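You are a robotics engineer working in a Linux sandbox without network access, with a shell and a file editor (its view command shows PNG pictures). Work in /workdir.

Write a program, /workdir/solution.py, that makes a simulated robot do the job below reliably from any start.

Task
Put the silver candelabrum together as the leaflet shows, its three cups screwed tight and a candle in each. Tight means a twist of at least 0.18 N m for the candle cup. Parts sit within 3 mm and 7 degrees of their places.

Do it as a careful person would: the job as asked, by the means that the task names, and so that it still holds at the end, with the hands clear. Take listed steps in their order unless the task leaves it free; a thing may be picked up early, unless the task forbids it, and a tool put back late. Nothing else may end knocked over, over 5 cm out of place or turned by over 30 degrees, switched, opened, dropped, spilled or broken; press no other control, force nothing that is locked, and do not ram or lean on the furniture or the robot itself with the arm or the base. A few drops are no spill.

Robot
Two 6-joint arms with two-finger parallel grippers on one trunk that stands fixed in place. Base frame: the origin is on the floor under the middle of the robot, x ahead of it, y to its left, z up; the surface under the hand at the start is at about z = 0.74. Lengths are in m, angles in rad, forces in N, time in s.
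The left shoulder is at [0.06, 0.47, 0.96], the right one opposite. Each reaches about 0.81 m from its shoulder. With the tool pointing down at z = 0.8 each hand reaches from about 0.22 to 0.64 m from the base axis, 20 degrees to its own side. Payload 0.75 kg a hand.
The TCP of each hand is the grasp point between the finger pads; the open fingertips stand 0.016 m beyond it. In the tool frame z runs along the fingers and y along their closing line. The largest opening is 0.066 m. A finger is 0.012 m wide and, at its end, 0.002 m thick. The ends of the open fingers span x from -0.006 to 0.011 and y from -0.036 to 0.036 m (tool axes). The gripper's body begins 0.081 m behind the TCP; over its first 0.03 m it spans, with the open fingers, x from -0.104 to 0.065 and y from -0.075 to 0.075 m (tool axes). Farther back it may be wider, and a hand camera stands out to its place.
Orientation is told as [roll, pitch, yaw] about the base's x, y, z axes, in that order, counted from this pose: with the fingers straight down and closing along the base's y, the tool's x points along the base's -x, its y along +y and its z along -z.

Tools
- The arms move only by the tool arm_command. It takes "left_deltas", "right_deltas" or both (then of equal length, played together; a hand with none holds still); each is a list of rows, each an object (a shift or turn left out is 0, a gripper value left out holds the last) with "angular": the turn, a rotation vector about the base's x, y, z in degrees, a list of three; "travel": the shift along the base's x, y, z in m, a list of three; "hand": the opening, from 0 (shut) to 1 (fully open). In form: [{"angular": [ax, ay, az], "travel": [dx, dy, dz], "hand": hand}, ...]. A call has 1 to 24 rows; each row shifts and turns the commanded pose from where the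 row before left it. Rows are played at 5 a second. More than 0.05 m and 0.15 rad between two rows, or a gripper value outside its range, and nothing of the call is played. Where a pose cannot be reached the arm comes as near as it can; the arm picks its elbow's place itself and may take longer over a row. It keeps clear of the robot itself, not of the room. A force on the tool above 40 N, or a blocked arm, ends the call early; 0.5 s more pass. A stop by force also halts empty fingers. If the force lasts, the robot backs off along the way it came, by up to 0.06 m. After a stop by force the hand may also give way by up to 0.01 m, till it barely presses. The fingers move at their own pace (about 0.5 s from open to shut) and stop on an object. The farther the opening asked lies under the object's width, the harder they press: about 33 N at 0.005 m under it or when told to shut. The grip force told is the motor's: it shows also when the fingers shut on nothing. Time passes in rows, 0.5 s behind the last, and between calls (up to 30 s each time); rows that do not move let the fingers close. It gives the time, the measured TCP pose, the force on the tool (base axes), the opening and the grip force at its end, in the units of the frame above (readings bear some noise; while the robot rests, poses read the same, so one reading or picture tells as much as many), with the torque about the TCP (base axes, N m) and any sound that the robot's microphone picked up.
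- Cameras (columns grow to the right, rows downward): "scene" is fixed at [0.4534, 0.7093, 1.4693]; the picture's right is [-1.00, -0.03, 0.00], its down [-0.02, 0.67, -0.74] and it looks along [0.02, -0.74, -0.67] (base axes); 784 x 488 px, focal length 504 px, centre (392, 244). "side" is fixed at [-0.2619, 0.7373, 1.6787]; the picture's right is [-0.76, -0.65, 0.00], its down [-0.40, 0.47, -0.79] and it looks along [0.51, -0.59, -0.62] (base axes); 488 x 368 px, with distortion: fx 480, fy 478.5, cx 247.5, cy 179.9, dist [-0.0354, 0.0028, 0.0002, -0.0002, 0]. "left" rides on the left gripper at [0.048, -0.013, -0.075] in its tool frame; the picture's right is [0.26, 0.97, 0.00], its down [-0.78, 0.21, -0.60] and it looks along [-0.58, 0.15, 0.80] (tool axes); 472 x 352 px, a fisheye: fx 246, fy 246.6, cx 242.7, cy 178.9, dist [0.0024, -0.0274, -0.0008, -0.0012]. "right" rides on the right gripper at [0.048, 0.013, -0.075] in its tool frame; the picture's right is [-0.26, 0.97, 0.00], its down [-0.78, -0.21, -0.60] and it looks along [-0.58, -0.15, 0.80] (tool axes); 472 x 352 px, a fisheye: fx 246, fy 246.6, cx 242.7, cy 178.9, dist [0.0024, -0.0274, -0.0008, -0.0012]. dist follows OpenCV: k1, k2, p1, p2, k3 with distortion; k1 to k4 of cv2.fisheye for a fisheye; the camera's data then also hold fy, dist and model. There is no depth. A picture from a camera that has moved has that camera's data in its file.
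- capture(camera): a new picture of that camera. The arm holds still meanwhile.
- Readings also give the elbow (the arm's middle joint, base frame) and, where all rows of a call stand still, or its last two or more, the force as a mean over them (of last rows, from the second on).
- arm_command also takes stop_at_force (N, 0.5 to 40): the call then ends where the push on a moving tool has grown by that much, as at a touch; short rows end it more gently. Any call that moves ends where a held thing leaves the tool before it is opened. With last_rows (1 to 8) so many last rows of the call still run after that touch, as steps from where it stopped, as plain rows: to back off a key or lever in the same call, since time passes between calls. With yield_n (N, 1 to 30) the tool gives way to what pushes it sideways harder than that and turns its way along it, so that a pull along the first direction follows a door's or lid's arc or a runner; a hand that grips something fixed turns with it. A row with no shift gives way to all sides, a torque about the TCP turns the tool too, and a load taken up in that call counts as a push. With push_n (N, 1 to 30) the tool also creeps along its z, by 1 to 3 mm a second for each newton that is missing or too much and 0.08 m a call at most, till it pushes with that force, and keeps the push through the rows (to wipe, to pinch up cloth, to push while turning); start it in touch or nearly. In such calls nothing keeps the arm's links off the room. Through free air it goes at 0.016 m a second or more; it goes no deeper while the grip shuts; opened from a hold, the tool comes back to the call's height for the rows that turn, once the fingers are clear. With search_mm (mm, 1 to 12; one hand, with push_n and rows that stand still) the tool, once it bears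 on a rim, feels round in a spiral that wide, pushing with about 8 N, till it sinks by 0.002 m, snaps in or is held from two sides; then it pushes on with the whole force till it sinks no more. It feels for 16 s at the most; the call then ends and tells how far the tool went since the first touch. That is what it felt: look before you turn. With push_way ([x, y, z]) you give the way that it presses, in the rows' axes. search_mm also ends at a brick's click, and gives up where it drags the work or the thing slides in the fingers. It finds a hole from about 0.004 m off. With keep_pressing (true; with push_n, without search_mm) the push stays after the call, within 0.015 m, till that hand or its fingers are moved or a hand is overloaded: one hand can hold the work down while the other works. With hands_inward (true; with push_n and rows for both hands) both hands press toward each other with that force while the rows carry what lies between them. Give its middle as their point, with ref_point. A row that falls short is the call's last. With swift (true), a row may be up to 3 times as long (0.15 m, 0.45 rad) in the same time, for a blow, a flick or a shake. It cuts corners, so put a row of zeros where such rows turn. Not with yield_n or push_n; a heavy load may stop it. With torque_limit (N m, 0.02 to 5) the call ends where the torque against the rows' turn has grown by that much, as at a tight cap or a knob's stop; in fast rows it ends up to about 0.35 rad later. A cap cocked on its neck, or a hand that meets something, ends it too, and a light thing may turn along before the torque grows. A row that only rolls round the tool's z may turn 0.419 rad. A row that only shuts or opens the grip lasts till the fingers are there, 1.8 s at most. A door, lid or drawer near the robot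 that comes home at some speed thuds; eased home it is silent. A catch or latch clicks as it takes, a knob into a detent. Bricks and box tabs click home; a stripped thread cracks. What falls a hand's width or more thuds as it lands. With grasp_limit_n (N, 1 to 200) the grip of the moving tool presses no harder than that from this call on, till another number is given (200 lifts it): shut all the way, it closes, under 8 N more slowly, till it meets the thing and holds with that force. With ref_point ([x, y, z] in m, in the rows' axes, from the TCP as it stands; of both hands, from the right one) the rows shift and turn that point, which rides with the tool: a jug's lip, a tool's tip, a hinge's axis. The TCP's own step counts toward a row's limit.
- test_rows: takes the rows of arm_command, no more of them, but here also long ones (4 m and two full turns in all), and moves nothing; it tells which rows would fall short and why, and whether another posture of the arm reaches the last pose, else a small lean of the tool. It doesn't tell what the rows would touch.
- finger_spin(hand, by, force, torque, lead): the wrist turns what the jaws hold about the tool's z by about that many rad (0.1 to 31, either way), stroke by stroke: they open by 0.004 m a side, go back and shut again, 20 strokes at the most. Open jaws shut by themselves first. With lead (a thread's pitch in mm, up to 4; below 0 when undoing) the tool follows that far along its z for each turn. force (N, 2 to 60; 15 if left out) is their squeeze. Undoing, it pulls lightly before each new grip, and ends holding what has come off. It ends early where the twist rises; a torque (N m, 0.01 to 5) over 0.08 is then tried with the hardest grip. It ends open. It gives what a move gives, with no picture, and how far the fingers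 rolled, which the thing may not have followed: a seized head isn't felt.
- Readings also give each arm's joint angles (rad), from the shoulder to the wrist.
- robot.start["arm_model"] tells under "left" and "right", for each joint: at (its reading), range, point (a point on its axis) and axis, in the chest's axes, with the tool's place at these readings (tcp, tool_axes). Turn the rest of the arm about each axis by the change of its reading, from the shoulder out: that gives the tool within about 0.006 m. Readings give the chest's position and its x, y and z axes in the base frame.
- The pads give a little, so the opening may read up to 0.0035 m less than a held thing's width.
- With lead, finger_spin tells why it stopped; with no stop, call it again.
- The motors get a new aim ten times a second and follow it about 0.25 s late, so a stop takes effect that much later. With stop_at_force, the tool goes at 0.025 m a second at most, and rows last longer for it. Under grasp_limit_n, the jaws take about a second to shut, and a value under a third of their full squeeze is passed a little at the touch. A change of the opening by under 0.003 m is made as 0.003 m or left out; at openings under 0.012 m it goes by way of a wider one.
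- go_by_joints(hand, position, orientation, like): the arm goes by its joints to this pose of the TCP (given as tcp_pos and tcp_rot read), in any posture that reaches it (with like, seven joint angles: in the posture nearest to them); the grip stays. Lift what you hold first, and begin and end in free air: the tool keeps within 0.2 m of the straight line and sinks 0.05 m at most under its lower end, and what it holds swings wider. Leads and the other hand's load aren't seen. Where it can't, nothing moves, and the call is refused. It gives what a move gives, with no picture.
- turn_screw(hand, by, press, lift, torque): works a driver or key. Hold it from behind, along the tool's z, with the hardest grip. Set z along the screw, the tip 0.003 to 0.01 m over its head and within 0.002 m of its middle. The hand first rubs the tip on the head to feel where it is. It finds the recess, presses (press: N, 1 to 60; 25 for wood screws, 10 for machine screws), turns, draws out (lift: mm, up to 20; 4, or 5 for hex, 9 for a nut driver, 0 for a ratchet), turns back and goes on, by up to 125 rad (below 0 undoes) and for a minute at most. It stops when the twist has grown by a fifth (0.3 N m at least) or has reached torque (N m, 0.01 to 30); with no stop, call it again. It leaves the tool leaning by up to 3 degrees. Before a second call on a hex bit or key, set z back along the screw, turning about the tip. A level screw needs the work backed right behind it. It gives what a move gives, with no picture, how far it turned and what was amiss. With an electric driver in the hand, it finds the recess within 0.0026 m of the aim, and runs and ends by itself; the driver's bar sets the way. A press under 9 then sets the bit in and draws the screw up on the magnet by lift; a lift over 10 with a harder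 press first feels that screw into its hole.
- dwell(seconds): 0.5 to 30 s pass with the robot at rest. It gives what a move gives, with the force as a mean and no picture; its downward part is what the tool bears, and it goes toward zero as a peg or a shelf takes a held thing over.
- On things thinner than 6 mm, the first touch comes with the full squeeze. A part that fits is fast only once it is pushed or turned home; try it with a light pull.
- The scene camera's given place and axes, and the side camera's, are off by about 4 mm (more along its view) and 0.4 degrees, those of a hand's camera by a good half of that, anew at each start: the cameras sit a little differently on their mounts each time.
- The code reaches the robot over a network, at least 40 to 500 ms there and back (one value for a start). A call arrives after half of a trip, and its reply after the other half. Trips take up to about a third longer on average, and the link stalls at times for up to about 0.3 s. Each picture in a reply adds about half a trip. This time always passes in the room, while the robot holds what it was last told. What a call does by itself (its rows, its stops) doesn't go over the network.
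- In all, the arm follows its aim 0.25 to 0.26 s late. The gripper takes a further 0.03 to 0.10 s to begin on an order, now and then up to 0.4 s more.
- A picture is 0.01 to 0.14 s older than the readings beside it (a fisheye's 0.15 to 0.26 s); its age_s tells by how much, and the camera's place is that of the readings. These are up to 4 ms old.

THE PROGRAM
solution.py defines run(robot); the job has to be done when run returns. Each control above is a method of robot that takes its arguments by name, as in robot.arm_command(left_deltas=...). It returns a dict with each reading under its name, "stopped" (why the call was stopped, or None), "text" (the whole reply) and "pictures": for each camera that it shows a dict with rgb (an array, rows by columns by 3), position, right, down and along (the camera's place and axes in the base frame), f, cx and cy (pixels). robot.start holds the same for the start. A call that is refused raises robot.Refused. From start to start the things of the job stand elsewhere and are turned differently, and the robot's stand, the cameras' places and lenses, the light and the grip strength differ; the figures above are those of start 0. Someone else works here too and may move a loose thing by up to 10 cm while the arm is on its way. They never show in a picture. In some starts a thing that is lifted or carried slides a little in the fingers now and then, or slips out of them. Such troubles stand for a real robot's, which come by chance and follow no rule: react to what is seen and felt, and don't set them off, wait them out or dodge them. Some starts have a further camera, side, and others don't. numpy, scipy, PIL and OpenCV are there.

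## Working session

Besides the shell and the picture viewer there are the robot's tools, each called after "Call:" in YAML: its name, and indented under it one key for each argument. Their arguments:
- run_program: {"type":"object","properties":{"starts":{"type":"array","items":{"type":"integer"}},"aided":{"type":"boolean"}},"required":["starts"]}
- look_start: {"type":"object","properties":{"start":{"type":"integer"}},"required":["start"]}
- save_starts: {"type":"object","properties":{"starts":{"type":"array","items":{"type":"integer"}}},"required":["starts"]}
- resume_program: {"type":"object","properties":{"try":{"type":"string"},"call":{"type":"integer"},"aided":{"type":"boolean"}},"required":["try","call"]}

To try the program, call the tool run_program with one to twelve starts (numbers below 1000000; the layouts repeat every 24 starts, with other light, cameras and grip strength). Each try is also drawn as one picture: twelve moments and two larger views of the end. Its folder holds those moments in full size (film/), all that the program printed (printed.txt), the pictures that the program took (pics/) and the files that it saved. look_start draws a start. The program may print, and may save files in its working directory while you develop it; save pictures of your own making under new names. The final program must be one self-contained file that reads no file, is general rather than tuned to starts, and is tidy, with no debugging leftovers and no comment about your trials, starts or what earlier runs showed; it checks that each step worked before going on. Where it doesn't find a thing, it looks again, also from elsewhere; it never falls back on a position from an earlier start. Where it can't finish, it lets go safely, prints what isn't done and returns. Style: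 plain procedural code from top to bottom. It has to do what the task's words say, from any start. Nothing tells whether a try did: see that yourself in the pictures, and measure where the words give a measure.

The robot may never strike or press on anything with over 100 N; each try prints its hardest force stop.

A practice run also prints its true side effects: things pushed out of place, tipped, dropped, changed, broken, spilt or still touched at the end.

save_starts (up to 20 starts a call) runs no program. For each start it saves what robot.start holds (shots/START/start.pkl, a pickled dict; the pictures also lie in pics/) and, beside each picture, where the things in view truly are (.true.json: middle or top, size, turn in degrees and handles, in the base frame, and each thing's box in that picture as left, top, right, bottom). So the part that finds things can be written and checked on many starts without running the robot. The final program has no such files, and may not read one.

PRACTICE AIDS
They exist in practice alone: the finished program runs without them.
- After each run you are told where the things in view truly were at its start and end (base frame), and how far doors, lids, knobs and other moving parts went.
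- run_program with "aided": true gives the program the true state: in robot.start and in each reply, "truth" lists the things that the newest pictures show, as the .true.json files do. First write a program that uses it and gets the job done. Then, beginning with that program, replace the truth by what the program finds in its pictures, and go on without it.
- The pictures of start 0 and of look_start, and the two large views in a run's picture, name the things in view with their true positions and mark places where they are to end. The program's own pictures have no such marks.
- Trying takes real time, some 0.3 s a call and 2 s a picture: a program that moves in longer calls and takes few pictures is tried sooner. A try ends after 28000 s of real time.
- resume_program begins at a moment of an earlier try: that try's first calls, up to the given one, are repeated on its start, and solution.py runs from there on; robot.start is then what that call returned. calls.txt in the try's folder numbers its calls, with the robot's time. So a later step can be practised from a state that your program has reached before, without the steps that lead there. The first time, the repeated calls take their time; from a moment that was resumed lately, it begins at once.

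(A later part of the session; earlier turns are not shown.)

```bash
cd /workdir; cat dev/src/e_shape.py | sed -n 1,217p
```

```text
# ---------------------------------------------------------------- the parts' shapes

# Half sections in mm as (radius, height): up the outside, then down the inside.
SECTION = {
    "foot": [(62.3, 0), (62.3, 3), (57, 7), (43, 14), (20.3, 23), (20.3, 26), (3, 26), (3, 163.5), (0, 163.5), (0, 0)],
    "collar": [(17.6, 0), (18.2, 3.5), (12, 7), (12, 9), (18.2, 12.5), (17.6, 16), (3.4, 16), (3.4, 0)],
    "stem": [(11, 0), (16, 5), (18.8, 12), (19.2, 19), (17.5, 27), (14, 37), (11, 44), (12, 45), (12, 48),
             (3.4, 48), (3.4, 0)],
    "knop": [(10.2, 0), (14.5, 4), (16.2, 9), (14.5, 14), (10.2, 18), (3.4, 18), (3.4, 0)],
    "riser": [(11.7, 0), (12.2, 2), (8.8, 5), (8.8, 21), (12.2, 24), (11.7, 26), (3.4, 26), (3.4, 0)],
    "pan": [(22, 0), (26, 3), (26.5, 10), (24.3, 10), (23, 3), (3.4, 2), (3.4, 0)],
    "cup": [(11.5, 0), (11.5, 2), (8, 6), (14, 11), (16.8, 19), (17.3, 36), (13.7, 36), (13.2, 15), (3, 13), (3, 0)],
    "nozzle": [(12.3, 0), (12.3, 16), (19.6, 16), (20, 19), (19.6, 22), (11.7, 22), (10.8, 20.5), (10.8, 0)],
    "candle": [(9.3, 0), (10.1, 16), (10.1, 42), (10.1, 67), (4, 78), (0, 78), (0, 0)],
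    "hub": [(12.5, -9), (12.5, 9), (3.4, 9), (3.4, -9)],
    "rod": [(3, 0), (3, 29.2), (2.2, 30), (0, 30), (0, 0)],
    "seat": [(4, 0), (12, 12), (12, 13), (3, 13), (3, 24.5), (0, 24.5), (0, 0)],
}
# The corners of each section that show as sharp rings.
RINGS = {"foot": (1, 5), "collar": (0, 5, 6, 7), "stem": (0, 8, 9, 10), "knop": (0, 4, 5, 6), "riser": (0, 5, 6, 7),
         "pan": (0, 2, 3, 5), "cup": (0, 5, 6), "nozzle": (0, 4, 5), "candle": (0,), "hub": (0, 1), "rod": (2,), "seat": (2,)}
SLENDER = ("rod", "seat", "candle")
TUBE = np.array([(13, 2), (18, 2.9), (25, 3.5), (33, 2.3), (40, -0.8), (48, -6.2), (55.6, -12.8), (62.5, -18), (70, -21.6),
                 (78, -22.9), (86.3, -21.2), (93.3, -16.3), (98.2, -9), (100, -1)]) / 1000
TUBE_RADIUS = 0.0045
SPAN = 0.1


def section(kind):
    return np.array(SECTION[kind], float) / 1000


def height(kind):
    return section(kind)[:, 1].max()


def radius(kind):
    return section(kind)[:, 0].max()


@functools.cache
def solid(kind):
    """The section drawn at four pixels to the mm, a little thinned."""
    image = np.zeros((800, 280), np.uint8)
    cv2.fillPoly(image, [np.round(section(kind) * 4000 + [0, 60]).astype(np.int32)], 1)
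    return cv2.erode(image, np.ones((5, 5), np.uint8)).astype(np.float32)


def unhidden(kind, points, eye):
    reach = np.linspace(0.0015, 2.2 * radius(kind) + 0.5 * height(kind), 40)
    rays = points[:, None] + reach[:, None] * unit(eye - points)[:, None]
    pixels = np.stack([np.hypot(rays[..., 0], rays[..., 1]), rays[..., 2] + 0.015], -1) * 4000
    return sample(solid(kind), pixels).max(1) < 0.5


def round_edges(kind, eye, flanks):
    """Points, tangents and outward directions of the edges that a turned part shows to an eye, in its own axes."""
    corners = section(kind)
    found = []
    for index in RINGS[kind]:
        r, z = corners[index]
        if not flanks and z < corners[RINGS[kind], 1].max() - 0.009 and kind != "foot":
            continue
        angles = np.linspace(0, 2 * np.pi, int(np.clip(r * 2400, 12, 64)), endpoint=False)
        out = np.stack([np.cos(angles), np.sin(angles), 0 * angles], 1)
        outer = kind == "foot" or index <= np.argmax(corners[:, 1])
        found.append((r * out + z * UP, np.cross(UP, out), out if outer else -out))
    last = np.argmax(corners[:, 1]) if flanks else 0
    for (r0, z0), (r1, z1) in zip(corners[:last], corners[1:last + 1]):
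        length = np.hypot(r1 - r0, z1 - z0)
        count = int(length / 0.0025) + 1
        along = (np.arange(count) + 0.5) / count
        r, z = r0 + along * (r1 - r0), z0 + along * (z1 - z0)
        cosine = (r + (r1 - r0) / (z1 - z0 + 1e-9) * (eye[2] - z)) / (np.hypot(eye[0], eye[1]) + 1e-9)
        seen = np.abs(cosine) < 0.95
        for side in (1, -1):
            angles = np.arctan2(eye[1], eye[0]) + side * np.arccos(cosine[seen])
            out = np.stack([np.cos(angles), np.sin(angles), 0 * angles], 1)
            found.append((r[seen, None] * out + z[seen, None] * UP, ((r1 - r0) * out + (z1 - z0) * UP) / length, out))
    points, tangents, outward = (np.concatenate(column) for column in zip(*found))
    seen = unhidden(kind, points, eye)
    return points[seen], tangents[seen], outward[seen]


def branch_edges(eye, flanks):
    found = [round_edges("hub", eye, True)]
    for side in (1, -1):
        end = np.array([side * SPAN, 0, 0])
        points, tangents, outward = round_edges("seat", eye - end, flanks)
        found.append((points + end, tangents, outward))
        line = np.insert(TUBE, 1, 0, axis=1) * [side, 1, 1]
        middle, along = (line[2:] + line[1:-1]) / 2, unit(line[2:] - line[1:-1])
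        across = unit(np.cross(along, eye - middle))
        found += [(middle + TUBE_RADIUS * out, along, out) for out in (across, -across)]
    return tuple(np.concatenate(column) for column in zip(*found))


def find_edges(view, points, tangents, outward, window):
    """Search across each predicted edge. Gives the pixels found, the normals and how marked each edge is."""
    pixels = project(view, points)
    along = unit(project(view, points + 1e-4 * tangents) - pixels)
    normals = np.stack([along[:, 1], -along[:, 0]], 1)
    normals *= np.where(((project(view, points + 1e-4 * outward) - pixels) * normals).sum(1) < 0, -1, 1)[:, None]
    steps = np.arange(-window - 1.75, window + 1.76, 0.25)
    lines = pixels[:, None] + steps[:, None] * normals[:, None]
    colours = (sample(view["rgb"], lines + 0.6 * along[:, None]) + sample(view["rgb"], lines - 0.6 * along[:, None])) / 2
    fall = colours[:, :-6] - colours[:, 6:]
    strength = np.linalg.norm(fall, axis=2) / (np.linalg.norm(colours, axis=2).mean(1, keepdims=True) + 40)
    strength *= np.where(fall[..., 0] > 0.5 * fall[..., 1], 1.0, 0.4)
    steps = steps[3:-3]
    peaks = (strength >= np.roll(strength, 1, 1)) & (strength >= np.roll(strength, -1, 1)) & (np.abs(steps) <= window)
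    merit = peaks * np.sqrt(strength) * np.exp(-0.5 * (steps / window) ** 2)
    best = merit.argmax(1)
    top = strength[np.arange(len(best)), best] * (merit.max(1) > 0)
    weights = np.maximum(strength - 0.7 * top[:, None], 0) * (np.abs(steps - steps[best, None]) < 1.1)
    offsets = (weights * steps).sum(1) / (weights.sum(1) + 1e-9)
    return pixels + offsets[:, None] * normals, normals, top ** 2 / (top ** 2 + 0.08 ** 2)


def outline(view, kind, p, axes, flanks):
    eye = (view["origin"] - p) @ axes
    return branch_edges(eye, flanks) if kind == "branch" else round_edges(kind, eye, flanks or kind in SLENDER)


def visible_edges(view, kind, p, axes, flanks):
    points, tangents, outward = outline(view, kind, p, axes, flanks)
    clear = sample(view["clear"], project(view, p + points @ axes.T)) > 0.99
    return points[clear], tangents[clear], outward[clear]


def contrasts(view):
    """Per pixel, how the colour changes with direction, relative to the brightness: the terms xx, xy and yy."""
    if "contrasts" not in view:
        level = np.linalg.norm(blurred(view, 2.5), axis=2, keepdims=True) + 40
        y, x = (slope / level for slope in np.gradient(blurred(view, 0.8), axis=(0, 1)))
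        view["contrasts"] = np.dstack([(x * x).sum(2), (x * y).sum(2), (y * y).sum(2)]).astype(np.float32)
    return view["contrasts"]


def edge_scores(views, kind, pose, shifts, flanks=False):
    """For each shift of a pose, the share of the part's outline that lies along edges in the views."""
    marks, count = 0.0, 0.0
    for view in views:
        points, tangents, _ = outline(view, kind, *pose, flanks)
        placed = pose[0] + shifts[:, None] + points @ pose[1].T
        pixels = project(view, placed)
        x, y = np.moveaxis(unit(project(view, placed + 1e-4 * tangents @ pose[1].T) - pixels), -1, 0)
        xx, xy, yy = np.moveaxis(sample(contrasts(view), pixels), -1, 0)
        marked, clear = np.maximum((xx - yy) * (y * y - x * x) - 4 * xy * x * y, 0), sample(view["clear"], pixels)
        marks, count = marks + (clear * marked / (marked + 0.025 ** 2)).sum(1), count + clear.sum(1)
    return marks / (count + 0.3 * np.max(count) + 5)


def fit(views, kind, pose, freedom, slack=0.004, flanks=False):
    """Move a part's outline onto the edges in the views.

    freedom: rows of (shift, turn about the part's origin) in the base's axes, each one standard deviation long.
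    slack: how far off the pose may be. Returns the pose, the share of the outline confirmed and its count of points.
    """
    x = np.zeros(len(freedom) + 1)

    def posed(values):
        step = values[:-1] @ freedom
        return pose[0] + step[:3], turn(step[3:]) @ pose[1]

    share, count = 0.0, 0
    for narrowing in (1.0, 0.6, 0.3, 0.0, 0.0):
        poses = [posed(x)] + [posed(x + 0.01 * step) for step in np.eye(len(x))[:-1]]
        p, axes = poses[0]
        rows = []
        for view in views:
            points, tangents, outward = visible_edges(view, kind, p, axes, flanks)
            if len(points) < 6:
                continue
            window = float(np.clip(narrowing * slack * view["lens"][0] / np.linalg.norm(view["origin"] - p), 1.5, 16))
            found, normals, marked = find_edges(view, p + points @ axes.T, tangents @ axes.T, outward @ axes.T, window)
            misses = np.array([((project(view, a + points @ b.T) - found) * normals).sum(1) for a, b in poses])
            slopes = np.c_[(misses[1:] - misses[0]).T / 0.01, np.full(len(points), 0.25)]
            rows.append((misses[0] + 0.25 * x[-1], slopes, marked, np.full(len(points), window)))
        if not rows:
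            return pose, 0.0, 0
        misses, slopes, marked, windows = (np.concatenate(column) for column in zip(*rows))
        step = np.zeros(len(x))
        for spread in (0.8, 0.5, 0.3, 0.3):
            weights = marked / (1 + ((misses + slopes @ step) / (spread * windows)) ** 2) ** 2
            step = -np.linalg.solve(slopes.T * weights @ slopes + np.eye(len(x)), slopes.T * weights @ misses + x)
        x += step
        share, count = float(np.mean(marked * np.exp(-((misses + slopes @ step) / 0.8) ** 2))), len(misses)
    return posed(x), share, count


def loose(shift, spin=(0, 0, 0), axes=np.eye(3), about=np.zeros(3)):
    """Freedom to shift along and turn about some axes, the turns through a point measured from the part's origin."""
    rows = [np.r_[size * axis, 0, 0, 0] for size, axis in zip(shift, axes.T) if size]
    rows += [size * np.r_[np.cross(about, axis), axis] for size, axis in zip(spin, axes.T) if size]
    return np.array(rows)


def shifts_within(reach, axes=np.eye(3), step=0.001):
    """A grid of shifts up to a reach along each of some axes."""
    lines = [np.arange(-round(r / step), round(r / step) + 1) * step for r in reach]
    return np.stack(np.meshgrid(*lines), -1).reshape(-1, 3) @ axes.T


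def locate(views, kind, pose, shifts, freedom, flanks=False):
    """Fit a part from the most promising shifts of a pose. Returns the best pose and the share of it confirmed."""
    scores = edge_scores(views, kind, pose, shifts, flanks) - 2 * np.linalg.norm(shifts, axis=1).clip(0, 0.015)
    fits = []
    for _ in range(3):
        best = scores.argmax()
        found, share, count = fit(views, kind, (pose[0] + shifts[best], pose[1]), freedom, 0.0015, flanks)
        fits.append((scores[best] + share, found, share * min(count / 20, 1)))
        scores[np.linalg.norm(shifts - shifts[best], axis=1) < 0.0025] = -1
    _, found, share = max(fits, key=lambda option: option[0])
    keep(views, kind, pose, found, share, count)  # dev
    return found, share
```

```bash
cd /workdir; sed -i 's/; grip=re.search.*$//' dev/stat2.py; python dev/stat2.py
```

```text
Traceback (most recent call last):
  File "/workdir/dev/stat2.py", line 13, in <module>
    if w[2]=='slid' and w[3]!='to': sl.append(float(w[3])-float(w[4]))
                                              ~~~~~^^^^^^
ValueError: could not convert string to float: '[10.9'
```

```bash
cd /workdir; sed -i "s/w\[3\]!='to'/w[3]!='to' and w[3][0]!='['/" dev/stat2.py; python dev/stat2.py
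```

```text
there
   pan 59 med 0.58 0.06(30.83:398) 0.39(30.64:346) 0.45(30.64:320) 0.46(25.30:457) 0.46 0.47 0.49 0.49 0.5
   cup 133 med 0.76 0.44(30.63:144) 0.46(29.60:169) 0.47(24.37:797) 0.48(26.49:746) 0.48 0.5 0.51 0.52 0.54
   collar 18 med 0.93 0.65(24.37:97) 0.82(30.83:169) 0.88(25.30:143) 0.9(29.59:156) 0.91 0.91 0.92 0.92 0.92
   stem 19 med 0.58 0.02(29.59:187) 0.48(30.63:227) 0.49(24.37:128) 0.51(30.64:165) 0.52 0.55 0.57 0.58 0.58
   knop 22 med 0.73 0.21(30.75:472) 0.36(30.75:548) 0.39(30.75:309) 0.43(30.75:390) 0.48 0.66 0.66 0.7 0.71
   branch 20 med 0.33 0.27(24.37:182) 0.28(29.58:242) 0.28(30.63:291) 0.29(29.60:392) 0.3 0.3 0.31 0.32 0.33
   riser 19 med 0.88 0.12(26.53:527) 0.54(24.37:214) 0.55(29.56:79) 0.67(25.30:427) 0.77 0.82 0.83 0.84 0.87
   nozzle 48 med 0.74 0.42(30.68:790) 0.45(29.60:800) 0.45(30.83:889) 0.47(25.30:854) 0.47 0.48 0.5 0.5 0.57
   foot 27 med 0.49 0.32(29.59:79) 0.32(30.64:98) 0.32(30.75:94) 0.36(26.51:178) 0.36 0.36 0.36 0.4 0.42
   candle 42 med 0.72 0.59(30.64:766) 0.61(30.79:1176) 0.61(30.83:1000) 0.62(26.49:1051) 0.63 0.63 0.63 0.63 0.63
seated
   collar 18 med 0.79 0.69(25.50:153) 0.69(26.52:206) 0.69(30.83:201) 0.7(29.62:183) 0.7 0.72 0.73 0.74 0.76
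   stem 18 med 0.75 0.66(30.83:238) 0.68(29.58:212) 0.69(30.64:191) 0.7(26.53:453) 0.7 0.71 0.74 0.75 0.75
   knop 17 med 0.58 0.45(30.83:270) 0.48(25.50:211) 0.52(29.62:246) 0.53(26.52:271) 0.54 0.56 0.56 0.58 0.58
   riser 15 med 0.7 0.27(30.63:349) 0.3(29.56:302) 0.33(29.60:451) 0.59(30.83:339) 0.61 0.66 0.67 0.7 0.71
   pan 45 med 0.46 0.16(30.63:382) 0.26(30.64:343) 0.34(29.59:412) 0.36(29.58:517) 0.36 0.37 0.38 0.4 0.41
   cup 40 med 0.56 0.18(24.37:585) 0.2(24.37:884) 0.35(30.63:915) 0.36(26.52:562) 0.36 0.37 0.43 0.44 0.44
   nozzle 37 med 0.74 0.29(30.79:1174) 0.51(30.63:1082) 0.55(29.60:851) 0.56(25.50:991) 0.56 0.6 0.61 0.63 0.65
   candle 32 med 0.53 0.44(25.30:932) 0.45(30.79:1252) 0.47(30.64:737) 0.49(26.49:1018) 0.49 0.49 0.5 0.51 0.51
sight
   collar<rod 18 med 0.46 0.37(30.83:183) 0.38(26.49:340) 0.39(29.56:162) 0.4(24.37:108) 0.42 0.42 0.45 0.45 0.45
   stem<rod 18 med 0.49 0.32(30.64:177) 0.36(24.37:139) 0.38(29.60:345) 0.38(29.62:202) 0.38 0.43 0.44 0.44 0.45
   knop<rod 17 med 0.45 0.36(25.30:233) 0.36(30.83:254) 0.38(24.37:166) 0.43(29.56:229) 0.44 0.44 0.45 0.45 0.45
   branch<rod 18 med 0.51 0.31(25.30:410) 0.34(25.30:266) 0.34(29.62:264) 0.34(30.64:242) 0.34 0.4 0.44 0.45 0.5
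   riser<rod 15 med 0.48 0.34(29.58:286) 0.34(30.83:325) 0.35(29.62:403) 0.36(24.37:229) 0.41 0.43 0.47 0.48 0.49
   pan<riser 15 med 0.47 0.29(30.63:369) 0.32(24.37:258) 0.37(29.58:311) 0.4(30.79:662) 0.41 0.43 0.45 0.47 0.47
   pan<seat 31 med 0.5 0.25(29.59:453) 0.36(26.49:561) 0.37(25.50:342) 0.38(30.83:490) 0.39 0.39 0.4 0.4 0.42
   cup<pan 43 med 0.47 0.18(30.63:659) 0.18(30.63:757) 0.21(24.37:424) 0.28(30.83:695) 0.37 0.38 0.39 0.39 0.41
   nozzle<cup 38 med 0.58 0.06(24.37:944) 0.38(29.60:843) 0.39(30.64:696) 0.4(26.52:805) 0.4 0.41 0.41 0.42 0.46
   candle<nozzle 33 med 0.6 0.0(30.63:1102) 0.17(30.63:1204) 0.37(30.79:1240) 0.48(26.49:1004) 0.49 0.5 0.52 0.52 0.53
blocked
   collar 18 med -1.8 -8.8(30.63:224) -4.2(30.64:159) -2.9(26.53:426) -2.7(26.49:357) -2.4 -2.4 -2.3 -2.3 -1.8
   stem 18 med -2.0 -13.9(26.52:242) -8.5(30.79:536) -4.7(30.63:254) -3.1(30.83:238) -2.6 -2.5 -2.4 -2.4 -2.4
   knop 17 med -1.1 -2.8(26.52:271) -2.7(25.50:211) -2.0(30.63:287) -1.8(25.30:250) -1.7 -1.6 -1.3 -1.3 -1.1
   riser 15 med -0.9 -18.7(30.63:349) -3.0(29.60:451) -1.8(29.59:386) -1.6(29.62:416) -1.5 -1.2 -0.9 -0.9 -0.9
   pan 45 med -0.1 -1.9(29.58:517) -1.6(29.60:480) -1.4(26.49:596) -1.4(29.58:323) -1.3 -1.2 -0.9 -0.9 -0.9
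   nozzle 37 med -0.8 -6.4(30.79:1174) -2.7(29.60:881) -2.4(24.37:931) -1.9(26.49:989) -1.8 -1.7 -1.4 -1.4 -1.4
   candle 32 med -0.4 -2.7(30.68:922) -1.7(30.63:1245) -1.5(30.83:997) -1.4(30.64:787) -1.3 -1.2 -1.1 -1.0 -0.8
collar {0.0: 17, 0.0016: 1}
stem {0.0: 15, 0.0016: 3}
knop {0.0: 17}
riser {0.0: 14, 0.0016: 1}
pan {0.0: 44, 0.0038: 1}
cup {0.0: 39, 0.0027: 1}
nozzle {0.0: 35, 0.0016: 2}
candle {0.0: 31, 0.0038: 1}
```

```bash
cd /workdir; cat > dev/stat3.py <<'EOF'
import re,glob,collections,numpy as np,sys
lo=int(sys.argv[1]) if len(sys.argv)>1 else 24
A=collections.defaultdict(list)
for f in sorted(glob.glob('runs/0[2-9][0-9]_*/out.txt')):
    if int(f[5:8])<lo: continue
    tag=f[6:8]+'.'+f.split('start')[1].split('/')[0]; kind=None; fe=[]
    def flush():
        if fe:
            if max(s for s,_ in fe)>0 or (kind not in('cup','pan') and fe[0][1]>-6): print(tag,call,kind,grip,fe,sl)
            else: A[kind].append(fe[0][1]); A[kind+'2']+= [z for _,z in fe[1:2]]
    for l in open(f):
        w=l.split()
        if len(w)<3: continue
        if w[2]=='take': flush(); kind=w[3]; fe=[]; sl=[]; call=w[1]; grip=l[l.index('('):l.index(')')+1]
        if w[2]=='feel': fe.append((float(w[3])*1000,float(l.replace(']','').split()[-1])))
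        if w[2]=='slid' and w[3]!='to' and w[3][0]!='[': sl.append(round(float(w[3])-float(w[4])))
    flush()
for k,v in A.items():
    if v: print(k,len(v),np.percentile(v,[0,10,50,90,100]).round(1))
EOF
python dev/stat3.py
```

```text
25.30 251 branch ('flanks', -160, 30) [(0.0, -3.6)] [5, 8, 13, 15]
25.30 825 nozzle ('full', 45) [(0.0, -4.6)] [0]
25.30 851 nozzle ('full', 20) [(0.0, -1.6), (1.6, -12.7)] [0]
25.50 124 collar ('full', 35) [(0.0, -5.9)] [1, 1, 0, 1, 1, 1]
26.49 358 stem ('full', 35) [(0.0, -3.3), (1.6, -8.3)] [2, 1, 2, 1, 0, 1]
26.49 530 pan ('full', 45) [(0.0, -7.9), (1.6, -9.5), (2.7, -10.2), (3.8, -10.2), (0.0, -16.9)] [-1]
26.49 743 cup ('full', 0) [(0.0, -0.9), (1.6, -0.7), (2.7, -3.5)] []
26.52 172 collar ('full', 35) [(0.0, -5.9)] [2, 1, 0, 2, 0, 2]
26.52 207 stem ('full', 35) [(0.0, -3.0), (1.6, -10.2)] [14, 0, 2, 0, 2, 0, 0]
26.53 487 branch ('faces', -90, 35, 90) [(0.0, -2.6), (1.6, -12.8)] [-1, 0]
29.56 241 branch ('faces', -90, 20, 90) [(0.0, -3.2), (1.6, -9.1)] [14, 9, 13]
29.60 389 branch ('faces', -90, 20, 90) [(0.0, -0.6), (1.6, -11.9)] [2, 1]
29.60 423 riser ('full', 0) [(0.0, -5.9)] [2, 3]
29.60 851 nozzle ('full', 20) [(0.0, -5.2)] [3]
29.60 881 candle ('full', 20) [(0.0, -0.9), (1.6, -2.7), (2.7, -2.7), (3.8, -12.3)] [1]
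29.62 247 branch ('faces', -90, 0, -90) [(0.0, -3.0), (1.6, -6.5)] [7]
30.63 188 collar ('full', 35) [(0.0, -3.1), (1.6, -9.0), (0.0, -10.7)] [9, 7, 3, 2, 2, 1, 2]
30.63 320 riser ('full', 35) [(0.0, -1.9), (1.6, -3.9), (0.0, -5.5), (1.6, -8.6)] [14, 17, 19]
30.68 257 branch ('faces', -90, 20, 90) [(0.0, -1.2), (1.6, -10.9), (0.0, -12.3)] [4, 2]
30.79 500 stem ('full', 35) [(0.0, -2.5), (1.6, -9.5), (0.0, -10.6)] [8, 2, 1, 2, 2, 0, 1]
30.79 1146 nozzle ('full', 0) [(0.0, -4.4), (0.0, -9.1)] [6]
30.83 239 knop ('full', 35) [(0.0, -5.7), (0.0, -12.2)] [1, -1, 0, -1]
30.83 271 branch ('faces', -90, 20, 90) [(0.0, -1.8), (1.6, -11.0), (0.0, -11.2)] [2, 3]
30.83 886 nozzle ('full', 35) [(0.0, -1.0), (1.6, -8.1), (0.0, -10.0)] [2]
collar 15 [-9.4 -8.5 -7.7 -6.7 -6.6]
collar2 5 [-13.3 -13.1 -12.9 -12.4 -12.2]
stem 15 [-9.7 -8.7 -7.6 -6.8 -6.3]
stem2 5 [-14.5 -13.9 -12.6 -11.3 -11.1]
knop 16 [-10.2  -9.4  -7.9  -6.6  -6. ]
knop2 4 [-13.1 -12.9 -12.2 -11.1 -10.7]
branch 11 [-9.6 -9.4 -7.3 -6.8 -6.3]
branch2 3 [-13.7 -13.5 -12.9 -12.7 -12.7]
riser 13 [-9.8 -8.9 -8.1 -7.4 -7. ]
riser2 4 [-13.3 -13.1 -12.4 -12.  -11.9]
pan 44 [-18.2 -17.4 -16.7  -7.6  -6.3]
pan2 5 [-12.5 -12.1 -11.3 -11.1 -11.1]
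cup 40 [-4.2 -3.9 -3.  -2.  -1.4]
nozzle 32 [-9.7 -8.7 -7.6 -6.5 -6. ]
nozzle2 13 [-14.3 -14.  -12.3 -11.7 -11.4]
candle 31 [-9.9 -9.1 -8.  -7.4 -6.7]
candle2 15 [-14.5 -13.9 -12.4 -11.4 -11.3]
```

```bash
cd /workdir; for r in 79 83 68; do echo == $r; grep -v "CKPT\|^ *File\|^    [a-z~^r]\|^ *[~^]\|^$" runs/030_start$r/out.txt | grep -B13 -A1 MISHAP | cut -c1-135; done
```

```text
== 79
 125.0   76 site [360. -60. 740.] 119.99999999999999 right
 125.0   76 take cup [433.6   1.6 740. ] right ('full', 20) 0.4
 161.8   79    there [ 0.1  0.5 -0.1] 0.78
 166.8   83    down [0.5 0.  0.2]
 168.5   84    gripped 0.0323 21.4
 170.4   85 set down cup [ 520. -390.  740.]
 175.9   87    hold [-0.9  0.  -0.9] -0.5 0.63
 180.2   90    down [0.  0.2 0.5]
 184.2   93 take foot [406.3 160.2 740. ] left ('rod', 55, 17) 1.2
 195.7   97    there [ 0.4  1.3 -0.1] 0.66
 202.4  102    down [ 0.4  0.4 -0.3]
 203.6  103    gripped 0.0051 21.2
 209.2  104 left 24 {} stopped in row 24 (left hand): the held thing left the tool; the commanded pose is now the measured one []
 209.2  104 MISHAP Traceback (most recent call last):
RuntimeError: stopped in row 24 (left hand): the held thing left the tool; the commanded pose is now the measured one
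 332.4  178 found [('riser', [559.0, 133.3], 1.0, 0.82), ('cup', [533.2, -40.1], 1.0, 0.81), ('knop', [510.0, 412.4], 1.0, 0.8), ('cup'
 332.4  178 site [360. -60. 740.] 119.99999999999999 right
 332.4  178 take foot [389.6  60.4 740. ] left ('rod', 55, 17) 1.0
 368.1  181    there [ 0.9  0.9 -0. ] 0.59
 373.8  185    down [ 0.4  0.4 -0.7]
 374.9  186    gripped 0.0051 21.2
 379.9  187 left 19 {} stopped in row 19 (left hand): the held thing left the tool; the commanded pose is now the measured one []
 379.9  187 MISHAP Traceback (most recent call last):
RuntimeError: stopped in row 19 (left hand): the held thing left the tool; the commanded pose is now the measured one
--
 615.4  308    down [-1.6  0.3 -0.4]
 619.5  311 take pan [458.5 -83.8 739.9] right ('full', 0) 1.0
 626.9  313    there [ 0.2 -0.6  0.2] 0.63
 631.9  317    down [-0.1  0.2 -0.8]
 633.5  318    gripped 0.0515 20.9
 635.5  319 set down pan [ 530. -310.  740.]
 642.5  322    hold [-0.2  0.1 -0.2] -0.5 0.54
 646.4  325    down [-1.1  0.2 -0.4]
 650.5  328 take branch [668.8 283.3 752.9] left ('tube', 1, 30) 1.2
 660.4  331    there [-0.   1.4  0.3] 0.39
 668.1  338    down [-1.   0.8 -0.5]
 669.2  339    gripped 0.0077 21.3
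 680.8  347    slid to [630.4 290.6 752.7] [-3.7 -0.9  0.2] 0.2
 680.8  347 MISHAP Traceback (most recent call last):
RuntimeError: the branch isn't where it was slid to
--
1683.1  941    rim [ 2.   0.5 -0.8]
1686.8  944    feel 0.0 [ 0.6 -0.8 -3.3]
1695.5  946    started [ 0.1 -0.2 -2.6] 0.06 0.0317
1706.3  951    stroke True 2.8 0.04 0.0326 [0.2 0.4 1. ] [-1.4  1.7  1.9]
1718.8  957    stroke True 2.8 0.08 0.0317 [-0.2 -0.  -2.8] [-1.2  0.3 -3.6]
1729.3  963    stroke True 2.8 0.08 0.0326 [-0.1 -0.1  1.6] [-1.3  0.7  2.2]
1742.9  969    stroke True 2.8 0.0 0.0317 [ 0.7 -0.3 -1. ] [-0.4  0.6 -2.4]
1755.2  974    stroke True 2.79 0.03 0.0319 [ 0.3  0.3 -0.7] [-1.8  1.6 -0.9]
1770.0  982 right 14 {'torque_limit': 0.09} stopped in row 14 (right hand): the torque grew by the amount asked; the commanded pose is 
1770.0  982    stroke False 2.61 -0.2 0.0312 [ 0.3 -0.9  1.4] [-1.1  1.   1.4]
1770.8  983      snug 2.649 0.08 0.0306 [ 348.3 -150.4  904.4]
1771.6  984      snug 2.714 0.07 0.0297 [ 348.6 -150.1  904.4]
1772.3  985      snug 2.794 0.03 0.029 [ 348.2 -150.2  904.4]
1782.8  994 MISHAP Traceback (most recent call last):
RuntimeError: the cup isn't on its thread
== 83
 818.6  368    seated [-0.5  1.5  0.4] 0.58
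 818.6  368 take pan [ 305.7 -341.   739.7] right ('full', 20) 1.1
 830.4  371    there [ 0.2 -0.2  0.4] 0.65
 841.0  378    down [ 0.3 -1.4  1.1]
 843.1  379    gripped 0.052 33.5
 860.8  387    hold [-0.1  0.5  0.7] -0.8 0.48
 860.8  387    sight (-3, 3) seat [ 0.1  0.7 -0.4] 0.5
 867.1  390    down [-0.2 -0.3  0.5]
 871.0  391    feel 0.0 [  0.4   0.6 -17.3]
 872.4  392    slid 0.1 0.0 [0.1 0.1]
 876.4  395    seated [ 1.   0.  -5.3] 0.42
 876.4  395 take pan [ 508.6 -227.5  739.8] right ('full', 0) 0.6
 885.6  398    there [-7.1  8.7 -0. ] 0.06
 885.6  398 MISHAP Traceback (most recent call last):
RuntimeError: the pan isn't where it was
--
1582.2  717    stroke True 2.81 0.01 0.0325 [-0.1  0.1  0.5] [0.8 0.4 2.3]
1598.6  723    stroke True 2.8 0.06 0.0315 [-0.4  0.8 -0.2] [-0.4  0.9 -1.9]
1614.7  731    stroke True 2.8 0.05 0.032 [-0.4  0.6  0.5] [-1.2  0.5  0.1]
1627.9  737    stroke True 2.79 0.07 0.0325 [-0.2  0.7 -0.5] [-0.9  0.4 -2.2]
1640.3  742    stroke True 2.79 0.05 0.0315 [ 0.1  0.4 -0.5] [-1.1  1.2 -0.6]
1653.5  748 right 14 {'torque_limit': 0.09} stopped in row 14 (right hand): the torque grew by the amount asked; the commanded pose is 
1653.5  748    stroke False 2.39 -0.21 0.0302 [-0.4  0.   1. ] [-6.5  4.2  0.9]
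1655.2  749      snug 2.437 0.0 0.0293 [279.7 -14.6 904. ]
1656.4  750      snug 2.503 0.08 0.0285 [279.7 -14.5 904.3]
1658.2  751      snug 2.579 0.06 0.0275 [279.5 -14.1 904.3]
1671.5  759 right 14 {'torque_limit': 0.09} stopped in row 2 (right hand): the torque grew by the amount asked; the commanded pose is n
1671.5  759    stroke False -2.73 -0.16 0.0275 [0.3 0.7 0.7] [1.9 0.6 1. ]
1672.7  760      snug -2.698 -0.02 0.0265 [287.9 -17.  904. ]
1672.7  760 MISHAP Traceback (most recent call last):
RuntimeError: the cup has slipped from the fingers
== 68
1259.6  617    started [ 0.3 -0.3 -1.8] 0.04 0.0324
1271.9  622    stroke True 2.81 0.02 0.0316 [ 0.3 -0.8  0.2] [-0.  -1.2  0.1]
1285.0  629    stroke True 2.8 0.0 0.0324 [0.1 0.7 1.3] [0.9 1.1 1.2]
1297.6  635    stroke True 2.8 -0.01 0.0316 [ 0.3  0.1 -0.6] [ 0.7 -0.1 -1.7]
1311.8  643    stroke True 2.8 0.01 0.0316 [-0.4 -0.7 -0.3] [-0.6 -0.1 -1. ]
1326.1  650    stroke True 2.79 0.02 0.0312 [-1.8 -0.8  0.3] [-1.  -1.  -0.5]
1340.2  656 left 14 {'torque_limit': 0.09} stopped in row 14 (left hand): the torque grew by the amount asked; the commanded pose is no
1340.2  656    stroke False 2.47 -0.28 0.0292 [-0.9  0.4 -0.1] [ 3.7  0.3 -0.7]
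1341.3  657      snug 2.508 0.08 0.0288 [293.4   5.8 902.3]
1342.3  658      snug 2.56 0.22 0.028 [293.9   5.7 902.6]
1343.4  659      snug 2.633 0.21 0.028 [294.2   5.8 902.7]
1344.4  660      snug 2.707 0.21 0.0276 [294.9   6.5 902.4]
1345.4  661      snug 2.787 0.07 0.0252 [296.3   6.2 902.3]
1345.4  661 MISHAP Traceback (most recent call last):
RuntimeError: the cup has slipped from the fingers
```

```bash
cd /workdir; cat > dev/cups.py <<'EOF'
import re,sys,glob
for run in sys.argv[1:]:
  for f in sorted(glob.glob(f'runs/{run}*/out.txt')):
    print('==',f,end='')
    for l in open(f):
        w=l.split()
        if len(w)<3: continue
        if w[2]=='started': print('\n %s new '%w[1],end='')
        if w[2]=='reach': print('\n %s re%s '%(w[1],w[5]),end='')
        if w[2]=='stroke':
            v=[float(x) for x in re.findall(r'-?\d+\.?\d*',l[l.index('['):])]
            print('.' if w[3]=='True' else ' |@%s w%.1f d%.0f:'%(w[4],float(w[6])*1e3,((v[3]-v[0])**2+(v[4]-v[1])**2)**.5),end='')
        if w[2]=='snug': print(' %d'%round(100*float(w[4])),end=''); last=float(w[5])*1e3
        if w[2] in('seated','MISHAP') and 'last' in dir() and last: print('  (w%.1f)'%last,w[2],end=''); last=0
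    print()
EOF
python dev/cups.py 030
```

```text
== runs/030_start63/out.txt
 771 new ..... |@1.7 w31.8 d1: 19 24 28 32  (w31.8) seated
 863 new ..... |@2.13 w31.5 d1: 26 46  (w31.5) seated
 946 new ...... |@1.93 w31.5 d1: 30 42  (w31.5) seated
== runs/030_start64/out.txt
 403 new ..... |@2.54 w31.6 d1: 29 29 32  (w31.6) seated
 490 new ..... |@2.43 w31.9 d1: 16 23 33 37  (w31.6) seated
 577 new ..... |@2.34 w30.0 d7: 51 63  (w28.9) seated
== runs/030_start68/out.txt
 438 new ..... |@1.91 w32.0 d1: 28 31 37  (w32.0) seated
 532 new ..... |@2.28 w31.6 d1: 26 34  (w31.6) seated
 617 new ..... |@2.47 w29.2 d5: 8 22 21 21 7  (w25.2) MISHAP
 736 re2  |@-2.79 w31.6 d0: 42 43  (w32.0) seated
== runs/030_start75/out.txt
== runs/030_start79/out.txt
 760 new ..... |@2.51 w31.7 d2: 25 30 31  (w31.9) seated
 855 new ..... |@2.1 w31.9 d3: 10 11 22 |@-2.79 w31.7 d0: 22 22 33 33  (w31.7) seated
 946 new ..... |@2.61 w31.2 d2: 8 7 3  (w29.0) MISHAP
 1069 re2  |@-2.79 w32.6 d0: 13 -2 12 22 29 36  (w31.7) seated
== runs/030_start83/out.txt
 533 new ..... |@2.47 w31.5 d1: 24 26 36  (w31.5) seated
 621 new ..... |@2.1 w31.5 d3: 12 21 33 47  (w31.5) seated
 712 new ..... |@2.39 w30.2 d7: 0 8 6 |@-2.73 w27.5 d2: -2  (w26.5) MISHAP
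 835 re2  |@-2.8 w31.5 d0: 51 56  (w31.5) seated
```

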